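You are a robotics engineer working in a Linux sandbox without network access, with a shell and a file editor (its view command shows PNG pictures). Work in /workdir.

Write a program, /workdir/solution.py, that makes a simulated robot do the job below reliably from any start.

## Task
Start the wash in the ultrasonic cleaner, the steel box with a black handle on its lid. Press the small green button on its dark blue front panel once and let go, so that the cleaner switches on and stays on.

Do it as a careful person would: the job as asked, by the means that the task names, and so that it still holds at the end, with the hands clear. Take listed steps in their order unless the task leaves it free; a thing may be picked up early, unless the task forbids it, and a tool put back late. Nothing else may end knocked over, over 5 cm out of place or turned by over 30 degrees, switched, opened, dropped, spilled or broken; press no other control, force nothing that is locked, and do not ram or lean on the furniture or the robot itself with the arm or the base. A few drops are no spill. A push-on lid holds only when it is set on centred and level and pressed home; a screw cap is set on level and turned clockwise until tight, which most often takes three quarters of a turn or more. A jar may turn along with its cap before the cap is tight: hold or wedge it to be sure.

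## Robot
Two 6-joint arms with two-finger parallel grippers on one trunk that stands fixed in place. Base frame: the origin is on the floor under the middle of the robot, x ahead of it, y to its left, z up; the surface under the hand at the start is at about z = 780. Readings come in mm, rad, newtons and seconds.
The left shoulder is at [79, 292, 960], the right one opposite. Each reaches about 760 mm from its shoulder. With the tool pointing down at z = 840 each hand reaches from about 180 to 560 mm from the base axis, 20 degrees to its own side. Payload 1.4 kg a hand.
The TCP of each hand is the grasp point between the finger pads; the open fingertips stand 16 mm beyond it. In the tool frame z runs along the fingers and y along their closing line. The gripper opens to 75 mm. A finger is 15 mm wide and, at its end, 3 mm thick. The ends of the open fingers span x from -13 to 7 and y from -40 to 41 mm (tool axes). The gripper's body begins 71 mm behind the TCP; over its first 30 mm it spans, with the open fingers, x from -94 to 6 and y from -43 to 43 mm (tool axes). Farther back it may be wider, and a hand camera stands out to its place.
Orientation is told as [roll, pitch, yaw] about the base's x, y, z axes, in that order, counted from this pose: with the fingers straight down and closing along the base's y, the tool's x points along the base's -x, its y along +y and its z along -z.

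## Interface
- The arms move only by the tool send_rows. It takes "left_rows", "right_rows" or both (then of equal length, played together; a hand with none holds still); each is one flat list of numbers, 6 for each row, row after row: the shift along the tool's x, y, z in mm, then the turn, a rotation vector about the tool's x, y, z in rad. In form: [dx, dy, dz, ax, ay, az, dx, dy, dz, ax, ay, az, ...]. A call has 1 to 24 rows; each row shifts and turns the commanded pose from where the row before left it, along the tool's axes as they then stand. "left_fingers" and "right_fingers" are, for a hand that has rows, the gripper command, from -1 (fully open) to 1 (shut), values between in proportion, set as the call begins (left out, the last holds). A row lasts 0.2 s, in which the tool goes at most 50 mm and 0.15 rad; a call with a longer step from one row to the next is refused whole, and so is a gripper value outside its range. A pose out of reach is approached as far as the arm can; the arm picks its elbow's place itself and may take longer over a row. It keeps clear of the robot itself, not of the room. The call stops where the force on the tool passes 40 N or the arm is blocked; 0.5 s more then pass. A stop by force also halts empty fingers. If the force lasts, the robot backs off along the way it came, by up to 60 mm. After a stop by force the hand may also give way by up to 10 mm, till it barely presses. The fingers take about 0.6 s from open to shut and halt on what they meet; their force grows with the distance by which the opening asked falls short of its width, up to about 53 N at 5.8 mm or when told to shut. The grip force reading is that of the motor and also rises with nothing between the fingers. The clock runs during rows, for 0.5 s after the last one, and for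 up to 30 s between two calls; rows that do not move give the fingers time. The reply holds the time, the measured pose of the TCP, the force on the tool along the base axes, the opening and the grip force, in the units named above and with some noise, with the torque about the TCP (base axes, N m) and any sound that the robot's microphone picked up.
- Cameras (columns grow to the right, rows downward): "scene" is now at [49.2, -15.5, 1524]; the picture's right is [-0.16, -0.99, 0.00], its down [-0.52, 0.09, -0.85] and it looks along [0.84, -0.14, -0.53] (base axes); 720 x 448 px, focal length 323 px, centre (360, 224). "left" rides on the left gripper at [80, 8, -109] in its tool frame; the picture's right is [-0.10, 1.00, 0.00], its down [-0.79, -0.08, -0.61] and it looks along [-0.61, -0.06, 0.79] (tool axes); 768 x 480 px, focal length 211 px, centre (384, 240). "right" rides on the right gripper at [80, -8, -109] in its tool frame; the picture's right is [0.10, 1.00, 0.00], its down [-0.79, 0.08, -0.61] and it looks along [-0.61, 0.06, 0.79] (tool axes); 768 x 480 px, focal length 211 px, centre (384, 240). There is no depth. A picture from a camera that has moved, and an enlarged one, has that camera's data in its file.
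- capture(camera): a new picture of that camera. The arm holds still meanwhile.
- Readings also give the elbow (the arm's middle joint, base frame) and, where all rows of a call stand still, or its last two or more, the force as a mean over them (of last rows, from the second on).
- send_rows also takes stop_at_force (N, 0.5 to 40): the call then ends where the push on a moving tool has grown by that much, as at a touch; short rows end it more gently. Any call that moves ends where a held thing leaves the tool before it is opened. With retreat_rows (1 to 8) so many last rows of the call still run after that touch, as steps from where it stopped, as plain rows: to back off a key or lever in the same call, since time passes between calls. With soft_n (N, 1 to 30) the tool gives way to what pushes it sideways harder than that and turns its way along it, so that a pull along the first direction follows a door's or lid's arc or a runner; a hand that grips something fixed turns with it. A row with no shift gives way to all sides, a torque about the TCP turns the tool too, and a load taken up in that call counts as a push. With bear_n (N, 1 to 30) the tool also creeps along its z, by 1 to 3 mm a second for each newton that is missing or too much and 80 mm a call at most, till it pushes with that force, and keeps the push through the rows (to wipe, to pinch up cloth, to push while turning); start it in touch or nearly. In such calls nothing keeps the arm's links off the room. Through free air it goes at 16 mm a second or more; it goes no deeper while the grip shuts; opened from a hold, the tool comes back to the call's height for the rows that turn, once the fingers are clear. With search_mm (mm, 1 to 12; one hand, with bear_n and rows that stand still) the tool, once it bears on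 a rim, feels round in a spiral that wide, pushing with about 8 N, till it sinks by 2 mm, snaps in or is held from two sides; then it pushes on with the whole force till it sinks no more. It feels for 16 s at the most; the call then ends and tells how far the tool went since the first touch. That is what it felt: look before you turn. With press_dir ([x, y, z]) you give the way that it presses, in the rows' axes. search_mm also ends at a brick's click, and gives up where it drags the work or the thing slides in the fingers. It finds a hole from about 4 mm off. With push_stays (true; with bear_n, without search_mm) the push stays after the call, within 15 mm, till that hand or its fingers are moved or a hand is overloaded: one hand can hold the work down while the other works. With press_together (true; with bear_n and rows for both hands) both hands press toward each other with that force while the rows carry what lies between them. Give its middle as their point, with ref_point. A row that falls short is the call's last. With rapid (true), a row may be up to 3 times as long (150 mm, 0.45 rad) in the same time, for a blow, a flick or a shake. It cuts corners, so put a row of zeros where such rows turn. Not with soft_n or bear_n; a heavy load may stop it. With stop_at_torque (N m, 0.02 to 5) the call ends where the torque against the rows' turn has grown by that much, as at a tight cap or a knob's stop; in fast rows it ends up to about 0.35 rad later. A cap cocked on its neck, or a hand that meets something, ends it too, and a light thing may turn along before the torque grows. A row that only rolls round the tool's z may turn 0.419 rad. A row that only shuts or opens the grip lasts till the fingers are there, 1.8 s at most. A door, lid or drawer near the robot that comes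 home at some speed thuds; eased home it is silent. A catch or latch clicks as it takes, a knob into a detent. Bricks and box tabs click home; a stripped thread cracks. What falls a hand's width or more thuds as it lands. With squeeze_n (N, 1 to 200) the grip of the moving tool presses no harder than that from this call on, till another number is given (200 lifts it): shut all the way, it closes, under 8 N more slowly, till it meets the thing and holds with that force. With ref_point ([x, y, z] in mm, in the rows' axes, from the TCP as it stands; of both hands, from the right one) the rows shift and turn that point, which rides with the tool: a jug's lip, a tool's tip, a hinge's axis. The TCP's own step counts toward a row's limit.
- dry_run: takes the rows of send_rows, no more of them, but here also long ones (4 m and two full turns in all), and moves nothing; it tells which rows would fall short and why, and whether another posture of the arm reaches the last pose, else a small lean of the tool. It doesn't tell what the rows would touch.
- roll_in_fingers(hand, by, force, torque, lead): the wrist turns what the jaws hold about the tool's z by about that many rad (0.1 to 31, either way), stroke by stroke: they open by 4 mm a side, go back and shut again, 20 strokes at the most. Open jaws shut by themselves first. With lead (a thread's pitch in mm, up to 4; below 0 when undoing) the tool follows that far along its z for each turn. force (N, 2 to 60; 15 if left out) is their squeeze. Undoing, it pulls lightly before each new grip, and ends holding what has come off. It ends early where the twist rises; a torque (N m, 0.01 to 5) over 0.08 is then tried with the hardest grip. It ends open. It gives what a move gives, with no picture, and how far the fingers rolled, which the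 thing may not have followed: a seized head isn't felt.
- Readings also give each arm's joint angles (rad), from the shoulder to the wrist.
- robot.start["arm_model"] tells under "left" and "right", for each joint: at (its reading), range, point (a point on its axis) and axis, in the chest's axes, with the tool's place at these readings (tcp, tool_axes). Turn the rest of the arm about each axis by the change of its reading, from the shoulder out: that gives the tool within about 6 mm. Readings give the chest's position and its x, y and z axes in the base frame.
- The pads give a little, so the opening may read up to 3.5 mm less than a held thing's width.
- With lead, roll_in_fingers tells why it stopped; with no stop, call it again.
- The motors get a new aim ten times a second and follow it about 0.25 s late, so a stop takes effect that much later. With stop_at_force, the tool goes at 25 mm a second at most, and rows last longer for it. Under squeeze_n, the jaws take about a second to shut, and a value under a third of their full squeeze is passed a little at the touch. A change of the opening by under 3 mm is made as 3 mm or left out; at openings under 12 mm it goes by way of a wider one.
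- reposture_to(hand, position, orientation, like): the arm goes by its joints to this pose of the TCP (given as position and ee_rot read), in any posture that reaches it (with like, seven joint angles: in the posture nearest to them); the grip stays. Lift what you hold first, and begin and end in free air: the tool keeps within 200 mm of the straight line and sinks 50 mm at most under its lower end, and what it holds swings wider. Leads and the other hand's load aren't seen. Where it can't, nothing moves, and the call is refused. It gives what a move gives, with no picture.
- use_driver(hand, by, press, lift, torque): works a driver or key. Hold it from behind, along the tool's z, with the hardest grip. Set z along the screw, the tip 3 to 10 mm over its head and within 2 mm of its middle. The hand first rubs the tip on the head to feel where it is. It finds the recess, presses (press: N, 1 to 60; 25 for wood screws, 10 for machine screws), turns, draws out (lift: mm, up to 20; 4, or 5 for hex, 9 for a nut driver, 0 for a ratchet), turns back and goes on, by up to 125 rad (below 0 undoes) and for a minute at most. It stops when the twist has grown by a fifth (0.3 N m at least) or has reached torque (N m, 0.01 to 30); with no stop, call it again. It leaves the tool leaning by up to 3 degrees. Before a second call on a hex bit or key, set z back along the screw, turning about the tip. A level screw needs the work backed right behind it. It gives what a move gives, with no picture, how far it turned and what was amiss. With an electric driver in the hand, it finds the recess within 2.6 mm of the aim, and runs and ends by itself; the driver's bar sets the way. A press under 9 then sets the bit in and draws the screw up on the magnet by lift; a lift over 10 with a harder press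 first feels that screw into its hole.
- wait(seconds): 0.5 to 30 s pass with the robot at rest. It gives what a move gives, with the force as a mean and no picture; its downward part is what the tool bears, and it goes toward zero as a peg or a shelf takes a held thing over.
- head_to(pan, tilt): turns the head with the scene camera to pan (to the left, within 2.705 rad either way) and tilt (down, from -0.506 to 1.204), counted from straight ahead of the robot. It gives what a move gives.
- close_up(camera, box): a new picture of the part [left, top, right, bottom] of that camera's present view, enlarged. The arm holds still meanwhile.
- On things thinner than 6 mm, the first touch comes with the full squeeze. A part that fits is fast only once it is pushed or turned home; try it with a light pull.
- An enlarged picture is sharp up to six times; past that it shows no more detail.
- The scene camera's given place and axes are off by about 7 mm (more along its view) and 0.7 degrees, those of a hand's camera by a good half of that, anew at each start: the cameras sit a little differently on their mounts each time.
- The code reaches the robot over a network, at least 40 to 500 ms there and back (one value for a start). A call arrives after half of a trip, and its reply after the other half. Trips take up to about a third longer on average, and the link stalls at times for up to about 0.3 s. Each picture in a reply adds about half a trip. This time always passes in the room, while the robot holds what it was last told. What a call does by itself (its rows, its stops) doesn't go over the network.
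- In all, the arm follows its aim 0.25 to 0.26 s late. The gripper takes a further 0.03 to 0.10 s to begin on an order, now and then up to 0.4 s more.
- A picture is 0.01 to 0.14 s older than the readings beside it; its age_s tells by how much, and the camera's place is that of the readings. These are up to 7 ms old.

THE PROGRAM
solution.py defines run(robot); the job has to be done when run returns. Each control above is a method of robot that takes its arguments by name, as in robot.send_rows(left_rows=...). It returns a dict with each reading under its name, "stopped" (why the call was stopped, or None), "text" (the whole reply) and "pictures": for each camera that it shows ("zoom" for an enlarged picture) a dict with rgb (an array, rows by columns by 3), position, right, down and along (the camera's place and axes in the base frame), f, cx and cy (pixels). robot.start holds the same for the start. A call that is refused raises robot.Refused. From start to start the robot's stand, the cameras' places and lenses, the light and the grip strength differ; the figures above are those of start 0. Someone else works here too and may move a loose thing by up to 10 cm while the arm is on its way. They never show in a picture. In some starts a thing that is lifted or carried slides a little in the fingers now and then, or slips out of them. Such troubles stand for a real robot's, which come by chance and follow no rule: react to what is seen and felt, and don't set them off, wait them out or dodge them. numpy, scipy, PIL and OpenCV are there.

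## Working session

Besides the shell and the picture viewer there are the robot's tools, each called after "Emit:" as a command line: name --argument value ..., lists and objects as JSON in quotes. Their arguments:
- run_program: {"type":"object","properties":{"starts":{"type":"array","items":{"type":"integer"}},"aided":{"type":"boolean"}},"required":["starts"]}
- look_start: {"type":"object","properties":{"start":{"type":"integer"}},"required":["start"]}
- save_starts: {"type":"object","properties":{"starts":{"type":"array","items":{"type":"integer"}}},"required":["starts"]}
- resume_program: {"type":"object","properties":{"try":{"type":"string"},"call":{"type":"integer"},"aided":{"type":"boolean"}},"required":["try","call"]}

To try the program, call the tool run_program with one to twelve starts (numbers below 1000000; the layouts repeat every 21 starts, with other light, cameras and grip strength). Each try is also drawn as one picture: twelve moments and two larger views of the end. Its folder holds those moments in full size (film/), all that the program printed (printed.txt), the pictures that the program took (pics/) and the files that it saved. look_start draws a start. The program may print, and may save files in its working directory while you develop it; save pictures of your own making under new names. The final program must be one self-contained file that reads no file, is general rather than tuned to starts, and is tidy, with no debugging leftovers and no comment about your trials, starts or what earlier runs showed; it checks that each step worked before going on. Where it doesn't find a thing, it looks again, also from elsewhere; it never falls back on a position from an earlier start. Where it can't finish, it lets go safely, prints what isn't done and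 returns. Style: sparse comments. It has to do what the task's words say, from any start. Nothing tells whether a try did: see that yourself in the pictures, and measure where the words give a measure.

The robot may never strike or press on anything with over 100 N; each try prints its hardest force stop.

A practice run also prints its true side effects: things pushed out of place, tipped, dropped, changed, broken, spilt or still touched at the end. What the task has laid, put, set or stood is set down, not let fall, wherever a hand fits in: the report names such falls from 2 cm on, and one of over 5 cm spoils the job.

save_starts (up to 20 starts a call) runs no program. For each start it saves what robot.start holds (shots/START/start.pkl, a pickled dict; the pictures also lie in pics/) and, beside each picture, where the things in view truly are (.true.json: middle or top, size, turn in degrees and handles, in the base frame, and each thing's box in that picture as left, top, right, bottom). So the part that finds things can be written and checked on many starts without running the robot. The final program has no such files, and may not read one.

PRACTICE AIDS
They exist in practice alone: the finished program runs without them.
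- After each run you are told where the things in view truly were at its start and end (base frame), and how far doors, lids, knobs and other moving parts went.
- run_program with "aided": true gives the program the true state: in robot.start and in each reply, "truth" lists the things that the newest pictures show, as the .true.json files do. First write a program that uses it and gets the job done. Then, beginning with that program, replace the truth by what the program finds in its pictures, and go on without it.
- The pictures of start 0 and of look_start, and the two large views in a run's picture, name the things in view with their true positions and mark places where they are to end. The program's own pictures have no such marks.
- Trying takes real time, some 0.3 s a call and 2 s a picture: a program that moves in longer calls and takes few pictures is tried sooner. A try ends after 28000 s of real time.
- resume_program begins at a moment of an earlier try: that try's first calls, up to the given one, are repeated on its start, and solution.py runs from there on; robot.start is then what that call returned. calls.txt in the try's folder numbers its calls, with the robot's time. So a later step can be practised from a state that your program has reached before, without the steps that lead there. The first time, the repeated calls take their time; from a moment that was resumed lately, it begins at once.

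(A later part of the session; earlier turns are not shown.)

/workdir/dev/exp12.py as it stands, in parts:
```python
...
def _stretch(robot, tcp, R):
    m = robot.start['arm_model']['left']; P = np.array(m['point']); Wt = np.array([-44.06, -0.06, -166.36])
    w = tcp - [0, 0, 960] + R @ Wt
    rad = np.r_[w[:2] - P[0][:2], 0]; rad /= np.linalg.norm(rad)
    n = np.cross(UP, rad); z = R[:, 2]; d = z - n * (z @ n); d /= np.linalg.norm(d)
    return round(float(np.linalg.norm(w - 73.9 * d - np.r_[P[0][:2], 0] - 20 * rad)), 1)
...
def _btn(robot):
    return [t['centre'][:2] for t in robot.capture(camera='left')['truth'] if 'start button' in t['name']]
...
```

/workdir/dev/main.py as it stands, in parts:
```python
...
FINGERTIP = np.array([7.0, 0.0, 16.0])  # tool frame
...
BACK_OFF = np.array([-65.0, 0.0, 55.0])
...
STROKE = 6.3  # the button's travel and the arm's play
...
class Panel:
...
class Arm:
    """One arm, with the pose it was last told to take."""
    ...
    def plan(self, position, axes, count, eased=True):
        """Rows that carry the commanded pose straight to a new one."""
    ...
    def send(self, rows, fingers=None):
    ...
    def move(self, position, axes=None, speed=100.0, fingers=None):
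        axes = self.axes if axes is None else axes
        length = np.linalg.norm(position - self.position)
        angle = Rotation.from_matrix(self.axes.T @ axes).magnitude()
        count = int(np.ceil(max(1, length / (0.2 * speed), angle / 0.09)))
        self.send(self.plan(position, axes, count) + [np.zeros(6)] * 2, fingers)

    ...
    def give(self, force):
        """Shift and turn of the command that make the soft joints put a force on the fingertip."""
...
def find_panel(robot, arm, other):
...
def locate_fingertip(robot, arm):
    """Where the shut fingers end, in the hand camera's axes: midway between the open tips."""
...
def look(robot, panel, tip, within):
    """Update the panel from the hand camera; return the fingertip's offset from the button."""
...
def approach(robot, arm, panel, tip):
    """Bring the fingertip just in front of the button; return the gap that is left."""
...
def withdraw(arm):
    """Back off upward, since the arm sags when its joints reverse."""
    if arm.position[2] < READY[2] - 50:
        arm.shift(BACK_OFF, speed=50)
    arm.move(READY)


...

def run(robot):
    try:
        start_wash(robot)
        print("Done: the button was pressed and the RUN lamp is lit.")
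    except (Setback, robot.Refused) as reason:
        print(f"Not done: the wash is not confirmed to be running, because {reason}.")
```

Emit:
run_program --starts '[15,1023,1008,1011]' --aided true

```text
start 15: the program ran to its end; ended at 167 s after 129 calls; force stops 0; side effects: none; picture: runs/027_start15/film.png
truly, at the start (base frame, mm): cleaner start button middle [770.0, 34.0, 810.0], slid to -0.0 (shut 0.0, open 3.0); lid middle [390.0, -200.0, 903.0], turned 0.0 degrees; detergent bottle middle [390.0, -200.0, 844.0], turned 0.0 degrees; rod end middle [579.0, 148.0, 787.0], turned 12.0 degrees; rod end middle [579.0, 193.0, 787.0], turned 2.0 degrees; rod end middle [579.0, 237.0, 787.0], turned -8.0 degrees; spanner middle [535.0, -20.0, 783.0], turned 90.0 degrees; bench scale tare button middle [559.0, 315.0, 799.0], slid to -0.0 (shut 0.0, open 2.0); first spherical bearing middle [560.0, -220.0, 805.0], slid to 0.0 (shut 0.0, open 9.0); spanner middle [570.0, -20.0, 784.0], turned 92.0 degrees; bearing cup middle [560.0, -220.0, 791.0], turned 0.0 degrees; measuring jug middle [405.0, -400.0, 852.0], turned 0.0 degrees; second spherical bearing middle [620.0, -220.0, 805.0], slid to 0.0 (shut 0.0, open 9.0); bearing cup middle [620.0, -220.0, 791.0], turned 0.0 degrees; hex key middle [690.0, 200.0, 782.0], turned 80.0 degrees; bench scale middle [645.0, 370.0, 789.0], turned -90.0 degrees
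truly, at the end (base frame, mm): cleaner start button middle [772.0, 33.0, 810.0], slid to -0.0 (shut 0.0, open 3.0); lid middle [390.0, -200.0, 903.0], turned 0.0 degrees; detergent bottle middle [390.0, -200.0, 844.0], turned 0.0 degrees; rod end middle [579.0, 193.0, 787.0], turned 2.0 degrees; rod end middle [579.0, 237.0, 787.0], turned -8.0 degrees; rod end middle [579.0, 148.0, 787.0], turned 12.0 degrees; bench scale tare button middle [559.0, 315.0, 799.0], slid to -0.0 (shut 0.0, open 2.0); spanner middle [535.0, -20.0, 783.0], turned 90.0 degrees; first spherical bearing middle [560.0, -220.0, 805.0], slid to 0.0 (shut 0.0, open 9.0); spanner middle [570.0, -20.0, 784.0], turned 92.0 degrees; bearing cup middle [560.0, -220.0, 791.0], turned 0.0 degrees; measuring jug middle [405.0, -400.0, 852.0], turned 0.0 degrees; bench scale middle [645.0, 370.0, 789.0], turned -90.0 degrees; hex key middle [690.0, 200.0, 782.0], turned 80.0 degrees; cleaner timer dial middle [762.0, 90.0, 804.0], turned to -40.0 degrees (shut -40.0, open 40.0); wire brush middle [545.0, -420.0, 800.0], turned 90.0 degrees
truly, parts that move: cleaner start button slides from 0 (shut) to 3 (open) mm: -0 at the start, -0 to -0 on the way, -0 at the end; bench scale tare button slides from 0 (shut) to 2 (open) mm: -0 at the start, -0 to -0 on the way, -0 at the end; first spherical bearing slides from 0 (shut) to 9 (open) mm: 0 at the start, 0 to 0 on the way, 0 at the end; second spherical bearing slides from 0 (shut) to 9 (open) mm: 0 at the start, 0 to 0 on the way, 0 at the end; cleaner timer dial turns from -40 (shut) to 40 (open) degrees: -40 at the start, -40 to -40 on the way, -40 at the end; cleaner lid turns from 0 (shut) to 105 (open) degrees: -0 at the start, -0 to -0 on the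 way, -0 at the end; press ram slides from 0 (shut) to 36 (open) mm: -0 at the start, -0 to -0 on the way, -0 at the end
22 gap 7.5 stretch 514.7 514.7 clicks 0 lamp False [[772.0, 33.0]]
24 gap 7.8 stretch 519.0 517.1 clicks 0 lamp False [[772.0, 33.0]]
26 gap 8.4 stretch 522.5 517.8 clicks 0 lamp False [[772.0, 33.0]]
28 [526.1] the button is out of reach

start 1023: the program ran to its end; ended at 142 s after 126 calls; force stops 0; side effects: none; picture: runs/027_start1023/film.png
truly, at the start (base frame, mm): cleaner start button middle [770.0, 34.0, 810.0], slid to -0.0 (shut 0.0, open 3.0); lid middle [390.0, -200.0, 903.0], turned 0.0 degrees; detergent bottle middle [390.0, -200.0, 844.0], turned 0.0 degrees; first spherical bearing middle [560.0, -220.0, 805.0], slid to 0.0 (shut 0.0, open 9.0); bearing cup middle [560.0, -220.0, 791.0], turned 0.0 degrees; measuring jug middle [405.0, -400.0, 852.0], turned 0.0 degrees; spanner middle [535.0, -20.0, 783.0], turned 90.0 degrees; spanner middle [570.0, -20.0, 784.0], turned 92.0 degrees; second spherical bearing middle [620.0, -220.0, 805.0], slid to 0.0 (shut 0.0, open 9.0); bearing cup middle [620.0, -220.0, 791.0], turned 0.0 degrees; wire brush middle [545.0, -420.0, 800.0], turned 90.0 degrees; rod end middle [579.0, 148.0, 787.0], turned 12.0 degrees; rod end middle [579.0, 193.0, 787.0], turned 2.0 degrees; rod end middle [579.0, 237.0, 787.0], turned -8.0 degrees; bench scale tare button middle [559.0, 315.0, 799.0], slid to -0.0 (shut 0.0, open 2.0); steel parts dish middle [710.0, -285.0, 797.0], turned 0.0 degrees
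truly, at the end (base frame, mm): cleaner start button middle [772.0, 33.0, 810.0], slid to -0.0 (shut 0.0, open 3.0); lid middle [390.0, -200.0, 903.0], turned 0.0 degrees; detergent bottle middle [390.0, -200.0, 844.0], turned 0.0 degrees; first spherical bearing middle [560.0, -220.0, 805.0], slid to 0.0 (shut 0.0, open 9.0); rod end middle [579.0, 193.0, 787.0], turned 2.0 degrees; rod end middle [579.0, 237.0, 787.0], turned -8.0 degrees; rod end middle [579.0, 148.0, 787.0], turned 12.0 degrees; bearing cup middle [560.0, -220.0, 791.0], turned 0.0 degrees; bench scale tare button middle [559.0, 315.0, 799.0], slid to -0.0 (shut 0.0, open 2.0); measuring jug middle [405.0, -400.0, 852.0], turned 0.0 degrees; spanner middle [535.0, -20.0, 783.0], turned 90.0 degrees; spanner middle [570.0, -20.0, 784.0], turned 92.0 degrees; second spherical bearing middle [620.0, -220.0, 805.0], slid to 0.0 (shut 0.0, open 9.0); bearing cup middle [620.0, -220.0, 791.0], turned 0.0 degrees; wire brush middle [545.0, -420.0, 800.0], turned 90.0 degrees; bench scale middle [645.0, 370.0, 789.0], turned -90.0 degrees
truly, parts that move: cleaner start button slides from 0 (shut) to 3 (open) mm: -0 at the start, -0 to -0 on the way, -0 at the end; first spherical bearing slides from 0 (shut) to 9 (open) mm: 0 at the start, 0 to 0 on the way, 0 at the end; second spherical bearing slides from 0 (shut) to 9 (open) mm: 0 at the start, 0 to 0 on the way, 0 at the end; bench scale tare button slides from 0 (shut) to 2 (open) mm: -0 at the start, -0 to -0 on the way, -0 at the end; cleaner timer dial turns from -40 (shut) to 40 (open) degrees: -40 at the start, -40 to -40 on the way, -40 at the end; cleaner lid turns from 0 (shut) to 105 (open) degrees: -0 at the start, -0 to -0 on the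 way, -0 at the end
22 gap 7.6 stretch 514.6 514.6 clicks 0 lamp False [[771.0, 34.0]]
24 gap 7.3 stretch 516.5 516.5 clicks 0 lamp False [[771.0, 33.0]]
26 gap 7.4 stretch 520.7 517.0 clicks 0 lamp False [[772.0, 33.0]]
28 [524.1] the button is out of reach

start 1008: the program ran to its end; ended at 123 s after 122 calls; force stops 0; side effects: none; picture: runs/027_start1008/film.png
truly, at the start (base frame, mm): cleaner start button middle [770.0, 34.0, 810.0], slid to -0.0 (shut 0.0, open 3.0); lid middle [390.0, -200.0, 903.0], turned 0.0 degrees; detergent bottle middle [390.0, -200.0, 844.0], turned 0.0 degrees; rod end middle [579.0, 193.0, 787.0], turned 2.0 degrees; rod end middle [579.0, 148.0, 787.0], turned 12.0 degrees; rod end middle [579.0, 237.0, 787.0], turned -8.0 degrees; bench scale tare button middle [559.0, 315.0, 799.0], slid to -0.0 (shut 0.0, open 2.0); spanner middle [535.0, -20.0, 783.0], turned 90.0 degrees; measuring jug middle [405.0, -400.0, 852.0], turned 0.0 degrees; first spherical bearing middle [560.0, -220.0, 805.0], slid to 0.0 (shut 0.0, open 9.0); bearing cup middle [560.0, -220.0, 791.0], turned 0.0 degrees; spanner middle [570.0, -20.0, 784.0], turned 92.0 degrees; second spherical bearing middle [620.0, -220.0, 805.0], slid to 0.0 (shut 0.0, open 9.0); bearing cup middle [620.0, -220.0, 791.0], turned 0.0 degrees; bench scale middle [645.0, 370.0, 789.0], turned -90.0 degrees; hex key middle [690.0, 200.0, 782.0], turned 80.0 degrees
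truly, at the end (base frame, mm): cleaner start button middle [771.0, 34.0, 810.0], slid to -0.0 (shut 0.0, open 3.0); lid middle [390.0, -200.0, 903.0], turned 0.0 degrees; detergent bottle middle [390.0, -200.0, 844.0], turned 0.0 degrees; rod end middle [579.0, 193.0, 787.0], turned 2.0 degrees; rod end middle [579.0, 237.0, 787.0], turned -8.0 degrees; rod end middle [579.0, 148.0, 787.0], turned 12.0 degrees; bench scale tare button middle [559.0, 315.0, 799.0], slid to -0.0 (shut 0.0, open 2.0); spanner middle [535.0, -20.0, 783.0], turned 90.0 degrees; measuring jug middle [405.0, -400.0, 852.0], turned 0.0 degrees; bearing cup middle [560.0, -220.0, 791.0], turned 0.0 degrees; spanner middle [570.0, -20.0, 784.0], turned 92.0 degrees; hex key middle [690.0, 200.0, 782.0], turned 80.0 degrees; bench scale middle [645.0, 370.0, 789.0], turned -90.0 degrees; second spherical bearing middle [620.0, -220.0, 805.0], slid to 0.0 (shut 0.0, open 9.0); bearing cup middle [620.0, -220.0, 791.0], turned 0.0 degrees; cleaner timer dial middle [761.0, 91.0, 804.0], turned to -40.0 degrees (shut -40.0, open 40.0)
truly, parts that move: cleaner start button slides from 0 (shut) to 3 (open) mm: -0 at the start, -0 to -0 on the way, -0 at the end; bench scale tare button slides from 0 (shut) to 2 (open) mm: -0 at the start, -0 to -0 on the way, -0 at the end; first spherical bearing slides from 0 (shut) to 9 (open) mm: 0 at the start, 0 to 0 on the way, 0 at the end; second spherical bearing slides from 0 (shut) to 9 (open) mm: 0 at the start, 0 to 0 on the way, 0 at the end; cleaner timer dial turns from -40 (shut) to 40 (open) degrees: -40 at the start, -40 to -40 on the way, -40 at the end; cleaner lid turns from 0 (shut) to 105 (open) degrees: -0 at the start, -0 to -0 on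 the way, -0 at the end; press ram slides from 0 (shut) to 36 (open) mm: -0 at the start, -0 to -0 on the way, -0 at the end
22 gap 6.9 stretch 512.5 512.5 clicks 1 lamp True [[771.0, 34.0]]
24 gap 6.9 stretch 514.4 514.4 clicks 0 lamp False [[771.0, 34.0]]
26 gap 7.6 stretch 516.8 516.8 clicks 0 lamp False [[771.0, 34.0]]
28 gap 7.2 stretch 520.7 517.9 clicks 0 lamp False [[771.0, 34.0]]

start 1011: the program ran to its end; ended at 129 s after 120 calls; force stops 0; side effects: none; picture: runs/027_start1011/film.png
truly, at the start (base frame, mm): cleaner start button middle [770.0, 34.0, 810.0], slid to -0.0 (shut 0.0, open 3.0); lid middle [390.0, -200.0, 903.0], turned 0.0 degrees; detergent bottle middle [390.0, -200.0, 844.0], turned 0.0 degrees; spanner middle [535.0, -20.0, 783.0], turned 90.0 degrees; spanner middle [570.0, -20.0, 784.0], turned 92.0 degrees; first spherical bearing middle [560.0, -220.0, 805.0], slid to 0.0 (shut 0.0, open 9.0); bearing cup middle [560.0, -220.0, 791.0], turned 0.0 degrees; measuring jug middle [405.0, -400.0, 852.0], turned 0.0 degrees; bearing cup middle [620.0, -220.0, 791.0], turned 0.0 degrees; rod end middle [579.0, 148.0, 787.0], turned 12.0 degrees; rod end middle [579.0, 193.0, 787.0], turned 2.0 degrees; rod end middle [579.0, 237.0, 787.0], turned -8.0 degrees; bench scale tare button middle [559.0, 315.0, 799.0], slid to -0.0 (shut 0.0, open 2.0); wire brush middle [545.0, -420.0, 800.0], turned 90.0 degrees
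truly, at the end (base frame, mm): cleaner start button middle [771.0, 34.0, 810.0], slid to -0.0 (shut 0.0, open 3.0); lid middle [390.0, -200.0, 903.0], turned 0.0 degrees; detergent bottle middle [390.0, -200.0, 844.0], turned 0.0 degrees; rod end middle [579.0, 193.0, 787.0], turned 2.0 degrees; rod end middle [579.0, 237.0, 787.0], turned -8.0 degrees; rod end middle [579.0, 148.0, 787.0], turned 12.0 degrees; bench scale tare button middle [559.0, 315.0, 799.0], slid to -0.0 (shut 0.0, open 2.0); spanner middle [535.0, -20.0, 783.0], turned 90.0 degrees; spanner middle [570.0, -20.0, 784.0], turned 92.0 degrees; first spherical bearing middle [560.0, -220.0, 805.0], slid to 0.0 (shut 0.0, open 9.0); bearing cup middle [560.0, -220.0, 791.0], turned 0.0 degrees; bench scale middle [645.0, 370.0, 789.0], turned -90.0 degrees; measuring jug middle [405.0, -400.0, 852.0], turned 0.0 degrees; hex key middle [690.0, 200.0, 782.0], turned 80.0 degrees; bearing cup middle [620.0, -220.0, 791.0], turned 0.0 degrees; cleaner timer dial middle [761.0, 91.0, 804.0], turned to -40.0 degrees (shut -40.0, open 40.0)
truly, parts that move: cleaner start button slides from 0 (shut) to 3 (open) mm: -0 at the start, -0 to -0 on the way, -0 at the end; first spherical bearing slides from 0 (shut) to 9 (open) mm: 0 at the start, 0 to 0 on the way, 0 at the end; bench scale tare button slides from 0 (shut) to 2 (open) mm: -0 at the start, -0 to -0 on the way, -0 at the end; cleaner timer dial turns from -40 (shut) to 40 (open) degrees: -40 at the start, -40 to -40 on the way, -40 at the end; cleaner lid turns from 0 (shut) to 105 (open) degrees: -0 at the start, -0 to -0 on the way, -0 at the end
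22 gap 6.4 stretch 510.0 510.0 clicks 0 lamp True [[771.0, 34.0]]
24 gap 5.9 stretch 512.6 512.6 clicks 1 lamp True [[771.0, 34.0]]
26 gap 6.4 stretch 516.4 516.4 clicks 0 lamp True [[771.0, 34.0]]
28 gap 7.3 stretch 520.2 517.3 clicks 0 lamp False [[771.0, 34.0]]
```

```bash
cd /workdir && python - <<'EOF'
s=open('dev/exp12.py').read()
s=s[:s.index('def run(robot):')]
s+='''
def run(robot):
    arm, other = Arm(robot, "left"), Arm(robot, "right")
    tip = locate_fingertip(robot, arm)
    for slope, push in TRIALS:
        SL[0] = slope; arm.clicks = 0
        try:
            panel = find_panel(robot, arm, other)
            gap = approach(robot, arm, panel, tip)
            start, axes = arm.position, arm.axes
            travel = (gap + STROKE) * np.array([1, 0.06, 0.1]) @ panel.axes
            shift, turn = arm.give(push * panel.inward)
            braced = Rotation.from_rotvec(turn).as_matrix() @ axes
            rows = arm.plan(start + 0.6 * travel, axes, 1, eased=False) + arm.plan(start + travel + shift, braced, 5, eased=False)
            out = []
            for row in rows:
                arm.send([row])
                d = [t['now'] for t in arm.state.get('truth', []) if 'start button' in t['name']]
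                try: o = look(robot, Panel(panel.button, panel.inward), tip, 30)
                except Setback: o = np.zeros(3)
                out.append('%s d%s' % (o, d[0] if d else '?'))
            print(slope, push, 'gap %.1f' % gap, 'tipgive', shift + np.cross(turn, axes @ FINGERTIP), _stretch(robot, arm.position, arm.axes), '|', ' '.join(out), 'clicks', arm.clicks)
            arm.move(start + BACK_OFF @ panel.axes, axes)
        except Setback as e:
            print(slope, e)
        withdraw(arm)
TRIALS = ((20, 3.5), (20, 1.5), (20, 0.0))
'''
open('dev/exp13.py','w').write(s)
EOF
cat dev/main.py dev/exp13.py > solution.py && python -c "import ast;ast.parse(open('solution.py').read())"
```

```text
(no output)
```

Emit:
run_program --starts '[15,1023,1011,1017]' --aided true

```text
start 15: the program ran to its end; ended at 156 s after 133 calls; force stops 0; side effects: none; picture: runs/028_start15/film.png
truly, at the start (base frame, mm): cleaner start button middle [770.0, 34.0, 810.0], slid to -0.0 (shut 0.0, open 3.0); lid middle [390.0, -200.0, 903.0], turned 0.0 degrees; detergent bottle middle [390.0, -200.0, 844.0], turned 0.0 degrees; rod end middle [579.0, 148.0, 787.0], turned 12.0 degrees; rod end middle [579.0, 193.0, 787.0], turned 2.0 degrees; rod end middle [579.0, 237.0, 787.0], turned -8.0 degrees; spanner middle [535.0, -20.0, 783.0], turned 90.0 degrees; bench scale tare button middle [559.0, 315.0, 799.0], slid to -0.0 (shut 0.0, open 2.0); first spherical bearing middle [560.0, -220.0, 805.0], slid to 0.0 (shut 0.0, open 9.0); spanner middle [570.0, -20.0, 784.0], turned 92.0 degrees; bearing cup middle [560.0, -220.0, 791.0], turned 0.0 degrees; measuring jug middle [405.0, -400.0, 852.0], turned 0.0 degrees; second spherical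 bearing middle [620.0, -220.0, 805.0], slid to 0.0 (shut 0.0, open 9.0); bearing cup middle [620.0, -220.0, 791.0], turned 0.0 degrees; hex key middle [690.0, 200.0, 782.0], turned 80.0 degrees; bench scale middle [645.0, 370.0, 789.0], turned -90.0 degrees
truly, at the end (base frame, mm): cleaner start button middle [771.0, 34.0, 810.0], slid to -0.0 (shut 0.0, open 3.0); lid middle [390.0, -200.0, 903.0], turned 0.0 degrees; detergent bottle middle [390.0, -200.0, 844.0], turned 0.0 degrees; rod end middle [579.0, 193.0, 787.0], turned 2.0 degrees; rod end middle [579.0, 237.0, 787.0], turned -8.0 degrees; rod end middle [579.0, 148.0, 787.0], turned 12.0 degrees; bench scale tare button middle [559.0, 315.0, 799.0], slid to -0.0 (shut 0.0, open 2.0); spanner middle [535.0, -20.0, 783.0], turned 90.0 degrees; first spherical bearing middle [560.0, -220.0, 805.0], slid to 0.0 (shut 0.0, open 9.0); spanner middle [570.0, -20.0, 784.0], turned 92.0 degrees; bearing cup middle [560.0, -220.0, 791.0], turned 0.0 degrees; measuring jug middle [405.0, -400.0, 852.0], turned 0.0 degrees; bench scale middle [645.0, 370.0, 789.0], turned -90.0 degrees; hex key middle [690.0, 200.0, 782.0], turned 80.0 degrees; cleaner timer dial middle [761.0, 91.0, 804.0], turned to -40.0 degrees (shut -40.0, open 40.0); wire brush middle [545.0, -420.0, 800.0], turned 90.0 degrees
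truly, parts that move: cleaner start button slides from 0 (shut) to 3 (open) mm: -0 at the start, -0 to 1.3 on the way, -0 at the end; bench scale tare button slides from 0 (shut) to 2 (open) mm: -0 at the start, -0 to -0 on the way, -0 at the end; first spherical bearing slides from 0 (shut) to 9 (open) mm: 0 at the start, 0 to 0 on the way, 0 at the end; second spherical bearing slides from 0 (shut) to 9 (open) mm: 0 at the start, 0 to 0 on the way, 0 at the end; cleaner timer dial turns from -40 (shut) to 40 (open) degrees: -40 at the start, -40 to -40 on the way, -40 at the end; cleaner lid turns from 0 (shut) to 105 (open) degrees: -0 at the start, -0 to -0 on the way, -0 at the end; press ram slides from 0 (shut) to 36 (open) mm: -0 at the start, -0 to -0 on the way, -0 at the end
20 3.5 gap 7.4 tipgive [10.3 11.4 16.3] 512.0 | [-1.1 -2.6  4.1] d1.0 [-0.4 -2.1  2.5] d0.2 [-0.3 -2.   2.4] d0.1 [-0.7 -2.2  2.5] d0.1 [-0.2 -1.8  2.6] d0.5 [-0.3 -1.5  3. ] d0.5 clicks 0
20 1.5 gap 7.3 tipgive [4.4 4.9 7. ] 511.3 | [-0.5 -1.5  2.6] d0.6 [-0.5 -1.5  2.6] d0.5 [-0.6 -1.5  2.6] d0.4 [-0.5 -1.5  2.5] d0.4 [-0.4 -1.5  2.5] d1.3 [-0.4 -1.5  2.5] d1.3 clicks 0
20 0.0 gap 7.2 tipgive [0. 0. 0.] 511.8 | [-1.2 -3.2  3.2] d0.7 [-1.1 -3.1  3.2] d0.5 [-1.3 -3.2  3.2] d0.5 [-1.2 -3.2  3.2] d0.5 [-1.1 -3.2  3.2] d1.1 [-1.2 -3.2  3.2] d1.1 clicks 0

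start 1023: the program ran to its end; ended at 130 s after 133 calls; force stops 0; side effects: none; picture: runs/028_start1023/film.png
truly, at the start (base frame, mm): cleaner start button middle [770.0, 34.0, 810.0], slid to -0.0 (shut 0.0, open 3.0); lid middle [390.0, -200.0, 903.0], turned 0.0 degrees; detergent bottle middle [390.0, -200.0, 844.0], turned 0.0 degrees; first spherical bearing middle [560.0, -220.0, 805.0], slid to 0.0 (shut 0.0, open 9.0); bearing cup middle [560.0, -220.0, 791.0], turned 0.0 degrees; measuring jug middle [405.0, -400.0, 852.0], turned 0.0 degrees; spanner middle [535.0, -20.0, 783.0], turned 90.0 degrees; spanner middle [570.0, -20.0, 784.0], turned 92.0 degrees; second spherical bearing middle [620.0, -220.0, 805.0], slid to 0.0 (shut 0.0, open 9.0); bearing cup middle [620.0, -220.0, 791.0], turned 0.0 degrees; wire brush middle [545.0, -420.0, 800.0], turned 90.0 degrees; rod end middle [579.0, 148.0, 787.0], turned 12.0 degrees; rod end middle [579.0, 193.0, 787.0], turned 2.0 degrees; rod end middle [579.0, 237.0, 787.0], turned -8.0 degrees; bench scale tare button middle [559.0, 315.0, 799.0], slid to -0.0 (shut 0.0, open 2.0); steel parts dish middle [710.0, -285.0, 797.0], turned 0.0 degrees
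truly, at the end (base frame, mm): cleaner start button middle [771.0, 34.0, 810.0], slid to -0.0 (shut 0.0, open 3.0); lid middle [390.0, -200.0, 903.0], turned 0.0 degrees; detergent bottle middle [390.0, -200.0, 844.0], turned 0.0 degrees; first spherical bearing middle [560.0, -220.0, 805.0], slid to 0.0 (shut 0.0, open 9.0); rod end middle [579.0, 193.0, 787.0], turned 2.0 degrees; rod end middle [579.0, 237.0, 787.0], turned -8.0 degrees; bearing cup middle [560.0, -220.0, 791.0], turned 0.0 degrees; rod end middle [579.0, 148.0, 787.0], turned 12.0 degrees; bench scale tare button middle [559.0, 315.0, 799.0], slid to -0.0 (shut 0.0, open 2.0); measuring jug middle [405.0, -400.0, 852.0], turned 0.0 degrees; spanner middle [535.0, -20.0, 783.0], turned 90.0 degrees; spanner middle [570.0, -20.0, 784.0], turned 92.0 degrees; second spherical bearing middle [620.0, -220.0, 805.0], slid to 0.0 (shut 0.0, open 9.0); bearing cup middle [620.0, -220.0, 791.0], turned 0.0 degrees; wire brush middle [545.0, -420.0, 800.0], turned 90.0 degrees; bench scale middle [645.0, 370.0, 789.0], turned -90.0 degrees
truly, parts that move: cleaner start button slides from 0 (shut) to 3 (open) mm: -0 at the start, -0 to 1.2 on the way, -0 at the end; first spherical bearing slides from 0 (shut) to 9 (open) mm: 0 at the start, 0 to 0 on the way, 0 at the end; second spherical bearing slides from 0 (shut) to 9 (open) mm: 0 at the start, 0 to 0 on the way, 0 at the end; bench scale tare button slides from 0 (shut) to 2 (open) mm: -0 at the start, -0 to -0 on the way, -0 at the end; cleaner timer dial turns from -40 (shut) to 40 (open) degrees: -40 at the start, -40 to -40 on the way, -40 at the end; cleaner lid turns from 0 (shut) to 105 (open) degrees: -0 at the start, -0 to -0 on the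 way, -0 at the end
20 3.5 gap 6.4 tipgive [10.3 11.3 16.4] 511.8 | [-0.3 -2.1  3.6] d0.1 [-0.2 -2.   3.4] d0.1 [-0.3 -1.9  3.5] d0.1 [-0.5 -2.   3.5] d0.8 [-0.4 -1.9  3.6] d0.8 [-0.1 -1.3  4. ] d1.0 clicks 0
20 1.5 gap 7.5 tipgive [4.4 4.8 7.1] 511.3 | [-0.4 -0.9  2.9] d1.2 [-0.2 -0.9  2.9] d0.7 [-0.1 -0.8  2.9] d0.7 [ 0.  -0.7  2.9] d0.8 [-0.1 -0.8  2.9] d0.9 [-0.2 -0.8  2.9] d1.0 clicks 0
20 0.0 gap 7.7 tipgive [0. 0. 0.] 511.2 | [-0.  -1.3  4.1] d0.7 [-0.2 -1.4  4.1] d0.5 [ 0.1 -1.3  4. ] d0.5 [-0.1 -1.3  4. ] d0.7 [-0.1 -1.4  4.1] d1.2 [-0.4 -1.5  4.1] d1.2 clicks 0

start 1011: the program ran to its end; ended at 114 s after 133 calls; force stops 0; side effects: none; picture: runs/028_start1011/film.png
truly, at the start (base frame, mm): cleaner start button middle [770.0, 34.0, 810.0], slid to -0.0 (shut 0.0, open 3.0); lid middle [390.0, -200.0, 903.0], turned 0.0 degrees; detergent bottle middle [390.0, -200.0, 844.0], turned 0.0 degrees; spanner middle [535.0, -20.0, 783.0], turned 90.0 degrees; spanner middle [570.0, -20.0, 784.0], turned 92.0 degrees; first spherical bearing middle [560.0, -220.0, 805.0], slid to 0.0 (shut 0.0, open 9.0); bearing cup middle [560.0, -220.0, 791.0], turned 0.0 degrees; measuring jug middle [405.0, -400.0, 852.0], turned 0.0 degrees; bearing cup middle [620.0, -220.0, 791.0], turned 0.0 degrees; rod end middle [579.0, 148.0, 787.0], turned 12.0 degrees; rod end middle [579.0, 193.0, 787.0], turned 2.0 degrees; rod end middle [579.0, 237.0, 787.0], turned -8.0 degrees; bench scale tare button middle [559.0, 315.0, 799.0], slid to -0.0 (shut 0.0, open 2.0); wire brush middle [545.0, -420.0, 800.0], turned 90.0 degrees
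truly, at the end (base frame, mm): cleaner start button middle [771.0, 34.0, 810.0], slid to -0.0 (shut 0.0, open 3.0); lid middle [390.0, -200.0, 903.0], turned 0.0 degrees; detergent bottle middle [390.0, -200.0, 844.0], turned 0.0 degrees; rod end middle [579.0, 193.0, 787.0], turned 2.0 degrees; rod end middle [579.0, 237.0, 787.0], turned -8.0 degrees; rod end middle [579.0, 148.0, 787.0], turned 12.0 degrees; bench scale tare button middle [559.0, 315.0, 799.0], slid to -0.0 (shut 0.0, open 2.0); spanner middle [535.0, -20.0, 783.0], turned 90.0 degrees; spanner middle [570.0, -20.0, 784.0], turned 92.0 degrees; first spherical bearing middle [560.0, -220.0, 805.0], slid to 0.0 (shut 0.0, open 9.0); bearing cup middle [560.0, -220.0, 791.0], turned 0.0 degrees; measuring jug middle [405.0, -400.0, 852.0], turned 0.0 degrees; bench scale middle [645.0, 370.0, 789.0], turned -90.0 degrees; hex key middle [690.0, 200.0, 782.0], turned 80.0 degrees; bearing cup middle [620.0, -220.0, 791.0], turned 0.0 degrees; cleaner timer dial middle [761.0, 91.0, 804.0], turned to -40.0 degrees (shut -40.0, open 40.0)
truly, parts that move: cleaner start button slides from 0 (shut) to 3 (open) mm: -0 at the start, -0 to 3 on the way, -0 at the end; first spherical bearing slides from 0 (shut) to 9 (open) mm: 0 at the start, 0 to 0 on the way, 0 at the end; bench scale tare button slides from 0 (shut) to 2 (open) mm: -0 at the start, -0 to -0 on the way, -0 at the end; cleaner timer dial turns from -40 (shut) to 40 (open) degrees: -40 at the start, -40 to -40 on the way, -40 at the end; cleaner lid turns from 0 (shut) to 105 (open) degrees: -0 at the start, -0 to -0 on the way, -0 at the end
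20 3.5 gap 6.6 tipgive [10.1 10.8 16.3] 507.6 | [-0.2  0.4  4.1] d-0.0 [2.  3.7 4.1] d-0.0 [2.2 3.7 4. ] d0.6 [1.7 3.4 4.2] d2.0 [0.7 2.9 4.4] d2.9 [0.7 2.7 4.4] d3.0 clicks 1
20 1.5 gap 6.8 tipgive [4.3 4.7 6.9] 507.5 | [ 0.2 -1.2  2.1] d-0.0 [ 0.8 -0.9  2. ] d0.3 [ 0.4 -1.1  2. ] d1.1 [ 0.5 -1.1  1.9] d1.5 [ 0.3 -1.2  2. ] d2.1 [-0.9 -1.8  2.3] d2.8 clicks 1
20 0.0 gap 6.8 tipgive [0. 0. 0.] 506.4 | [-0.7  0.2  4.1] d-0.0 [-0.5 -0.   4.5] d-0.0 [0.7 1.1 3.7] d-0.0 [0.8 0.9 4. ] d-0.0 [0.8 0.8 4. ] d0.4 [0.6 0.7 4. ] d1.7 clicks 0

start 1017: the program ran to its end; ended at 159 s after 133 calls; force stops 0; side effects: none; picture: runs/028_start1017/film.png
truly, at the start (base frame, mm): cleaner start button middle [770.0, 34.0, 810.0], slid to -0.0 (shut 0.0, open 3.0); lid middle [390.0, -200.0, 903.0], turned 0.0 degrees; detergent bottle middle [390.0, -200.0, 844.0], turned 0.0 degrees; rod end middle [579.0, 148.0, 787.0], turned 12.0 degrees; rod end middle [579.0, 193.0, 787.0], turned 2.0 degrees; rod end middle [579.0, 237.0, 787.0], turned -8.0 degrees; bench scale tare button middle [559.0, 315.0, 799.0], slid to -0.0 (shut 0.0, open 2.0); spanner middle [535.0, -20.0, 783.0], turned 90.0 degrees; measuring jug middle [405.0, -400.0, 852.0], turned 0.0 degrees; spanner middle [570.0, -20.0, 784.0], turned 92.0 degrees; first spherical bearing middle [560.0, -220.0, 805.0], slid to 0.0 (shut 0.0, open 9.0); bearing cup middle [560.0, -220.0, 791.0], turned 0.0 degrees; second spherical bearing middle [620.0, -220.0, 805.0], slid to 0.0 (shut 0.0, open 9.0); bearing cup middle [620.0, -220.0, 791.0], turned 0.0 degrees; hex key middle [690.0, 200.0, 782.0], turned 80.0 degrees; bench scale middle [645.0, 370.0, 789.0], turned -90.0 degrees
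truly, at the end (base frame, mm): cleaner start button middle [771.0, 34.0, 810.0], slid to -0.0 (shut 0.0, open 3.0); lid middle [390.0, -200.0, 903.0], turned 0.0 degrees; detergent bottle middle [390.0, -200.0, 844.0], turned 0.0 degrees; rod end middle [579.0, 193.0, 787.0], turned 2.0 degrees; rod end middle [579.0, 237.0, 787.0], turned -8.0 degrees; rod end middle [579.0, 148.0, 787.0], turned 12.0 degrees; bench scale tare button middle [559.0, 315.0, 799.0], slid to -0.0 (shut 0.0, open 2.0); spanner middle [535.0, -20.0, 783.0], turned 90.0 degrees; measuring jug middle [405.0, -400.0, 852.0], turned 0.0 degrees; spanner middle [570.0, -20.0, 784.0], turned 92.0 degrees; hex key middle [690.0, 200.0, 782.0], turned 80.0 degrees; first spherical bearing middle [560.0, -220.0, 805.0], slid to 0.0 (shut 0.0, open 9.0); bench scale middle [645.0, 370.0, 789.0], turned -90.0 degrees; bearing cup middle [560.0, -220.0, 791.0], turned 0.0 degrees; second spherical bearing middle [620.0, -220.0, 805.0], slid to 0.0 (shut 0.0, open 9.0); cleaner timer dial middle [761.0, 91.0, 804.0], turned to -40.0 degrees (shut -40.0, open 40.0)
truly, parts that move: cleaner start button slides from 0 (shut) to 3 (open) mm: -0 at the start, -0 to 3 on the way, -0 at the end; bench scale tare button slides from 0 (shut) to 2 (open) mm: -0 at the start, -0 to -0 on the way, -0 at the end; first spherical bearing slides from 0 (shut) to 9 (open) mm: 0 at the start, 0 to 0 on the way, 0 at the end; second spherical bearing slides from 0 (shut) to 9 (open) mm: 0 at the start, 0 to 0 on the way, 0 at the end; cleaner timer dial turns from -40 (shut) to 40 (open) degrees: -40 at the start, -40 to -40 on the way, -40 at the end; cleaner lid turns from 0 (shut) to 105 (open) degrees: -0 at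 the start, -0 to -0 on the way, -0 at the end
20 3.5 gap 6.7 tipgive [ 9.9 10.7 15.7] 496.5 | [-1.  -1.8  1.3] d0.0 [-1.  -2.3  1.4] d0.7 [-0.8 -0.6  1.7] d1.8 [-2.4 -1.8  1.2] d3.0 [-0.8 -0.5 -7.9] d2.3 [  2.1   3.7 -11. ] d3.0 clicks 0
20 1.5 gap 7.2 tipgive [4.3 4.6 6.7] 496.7 | [-1.3 -2.5  0.6] d0.3 [-1.6 -3.6 -0.2] d0.6 [-1.7 -3.5 -0.5] d0.7 [-1.1 -3.4 -2.9] d0.9 [-2.  -4.6 -1.9] d2.2 [-1.9 -4.6 -2.8] d2.4 clicks 1
20 0.0 gap 6.9 tipgive [0. 0. 0.] 496.8 | [-0.7 -0.9  3.8] d-0.0 [-0.6 -1.1 -1.6] d0.4 [-0.8 -1.7 -3.4] d0.3 [-1.  -2.1 -3.9] d0.6 [-1.1 -2.1 -3.9] d0.8 [-2.1 -3.8 -5.1] d1.4 clicks 0
```

```bash
cd /workdir && python - <<'EOF'
s=open('dev/exp12.py').read()
s=s[:s.index('def run(robot):')]
s+='''
def _fk(model, q):
    turn, origin = np.eye(3), np.zeros(3)
    for axis, point, rest, angle in zip(model["axis"], np.array(model["point"]), model["at"], q):
        step = Rotation.from_rotvec(np.multiply(axis, angle - rest)).as_matrix()
        origin, turn = origin + turn @ (point - step @ point), turn @ step
    return turn @ model["tcp"] + origin + [0, 0, 960], turn @ np.array(model['tool_axes']).T
def _ik(arm):
    m = arm.robot.start['arm_model']['left']
    def res(q):
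        p, R = _fk(m, q); return np.r_[p - arm.position, 300 * Rotation.from_matrix(R @ arm.axes.T).as_rotvec(), q[2]]
    q0 = np.array(arm.state['left_joint angles']); q0[3] = max(q0[3], 0.5)
    return least_squares(res, q0).x
def _mr(q): return (np.array(q)[[0, 1, 3, 4, 5, 6]] * 1000).round().astype(int)
def run(robot):
    arm, other = Arm(robot, "left"), Arm(robot, "right")
    tip = locate_fingertip(robot, arm)
    panel0 = find_panel(robot, arm, other)
    for adv, push, tilt in TRIALS:
        arm.clicks = 0
        try:
            panel = Panel(panel0.button, panel0.inward)
            gap = approach(robot, arm, panel, tip)
            c0, r0 = _ik(arm), np.array(arm.state['left_joint angles'])
            start, axes = arm.position, arm.axes
            travel = (gap + adv) * np.array([1, 0.06, 0.1]) @ panel.axes
            shift, turn = arm.give(push * panel.inward)
            left = np.array([np.sin(r0[0]), np.cos(r0[0]), 0])
            T = Rotation.from_rotvec(-np.radians(tilt) * left).as_matrix()
            shift = shift + (np.eye(3) - T) @ axes @ FINGERTIP
            braced = T @ Rotation.from_rotvec(turn).as_matrix() @ axes
            rows = arm.plan(start + travel * (gap + 0.8) / (gap + adv), axes, 2, eased=False) + arm.plan(start + travel + shift, braced, 4, eased=False)
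            arm.send(rows + [np.zeros(6)])
            d = [t['now'] for t in arm.state.get('truth', []) if 'start button' in t['name']]
            try: o = look(robot, Panel(panel.button, panel.inward), tip, 30)
            except Setback: o = np.zeros(3)
            print((adv, push, tilt), 'st', _stretch(robot, arm.position, arm.axes), 'cmd', _mr(_ik(arm) - c0), 'read', _mr(arm.state['left_joint angles'] - r0), 'seen', o, 'd', d, 'clk', arm.clicks, _btn(robot))
            arm.move(start + BACK_OFF @ panel.axes, axes)
        except Setback as e:
            print((adv, push, tilt), e)
        withdraw(arm)
TRIALS = ((6.3, 3.5, 0), (6.3, 3.5, 3), (6.3, 2, 5), (9, 2, 3), (9, 2, 6), (9, 3.5, 4))
'''
open('dev/exp14.py','w').write(s)
EOF
cat dev/main.py dev/exp14.py > solution.py && python -c "import ast;ast.parse(open('solution.py').read())"
```

```text
(no output)
```

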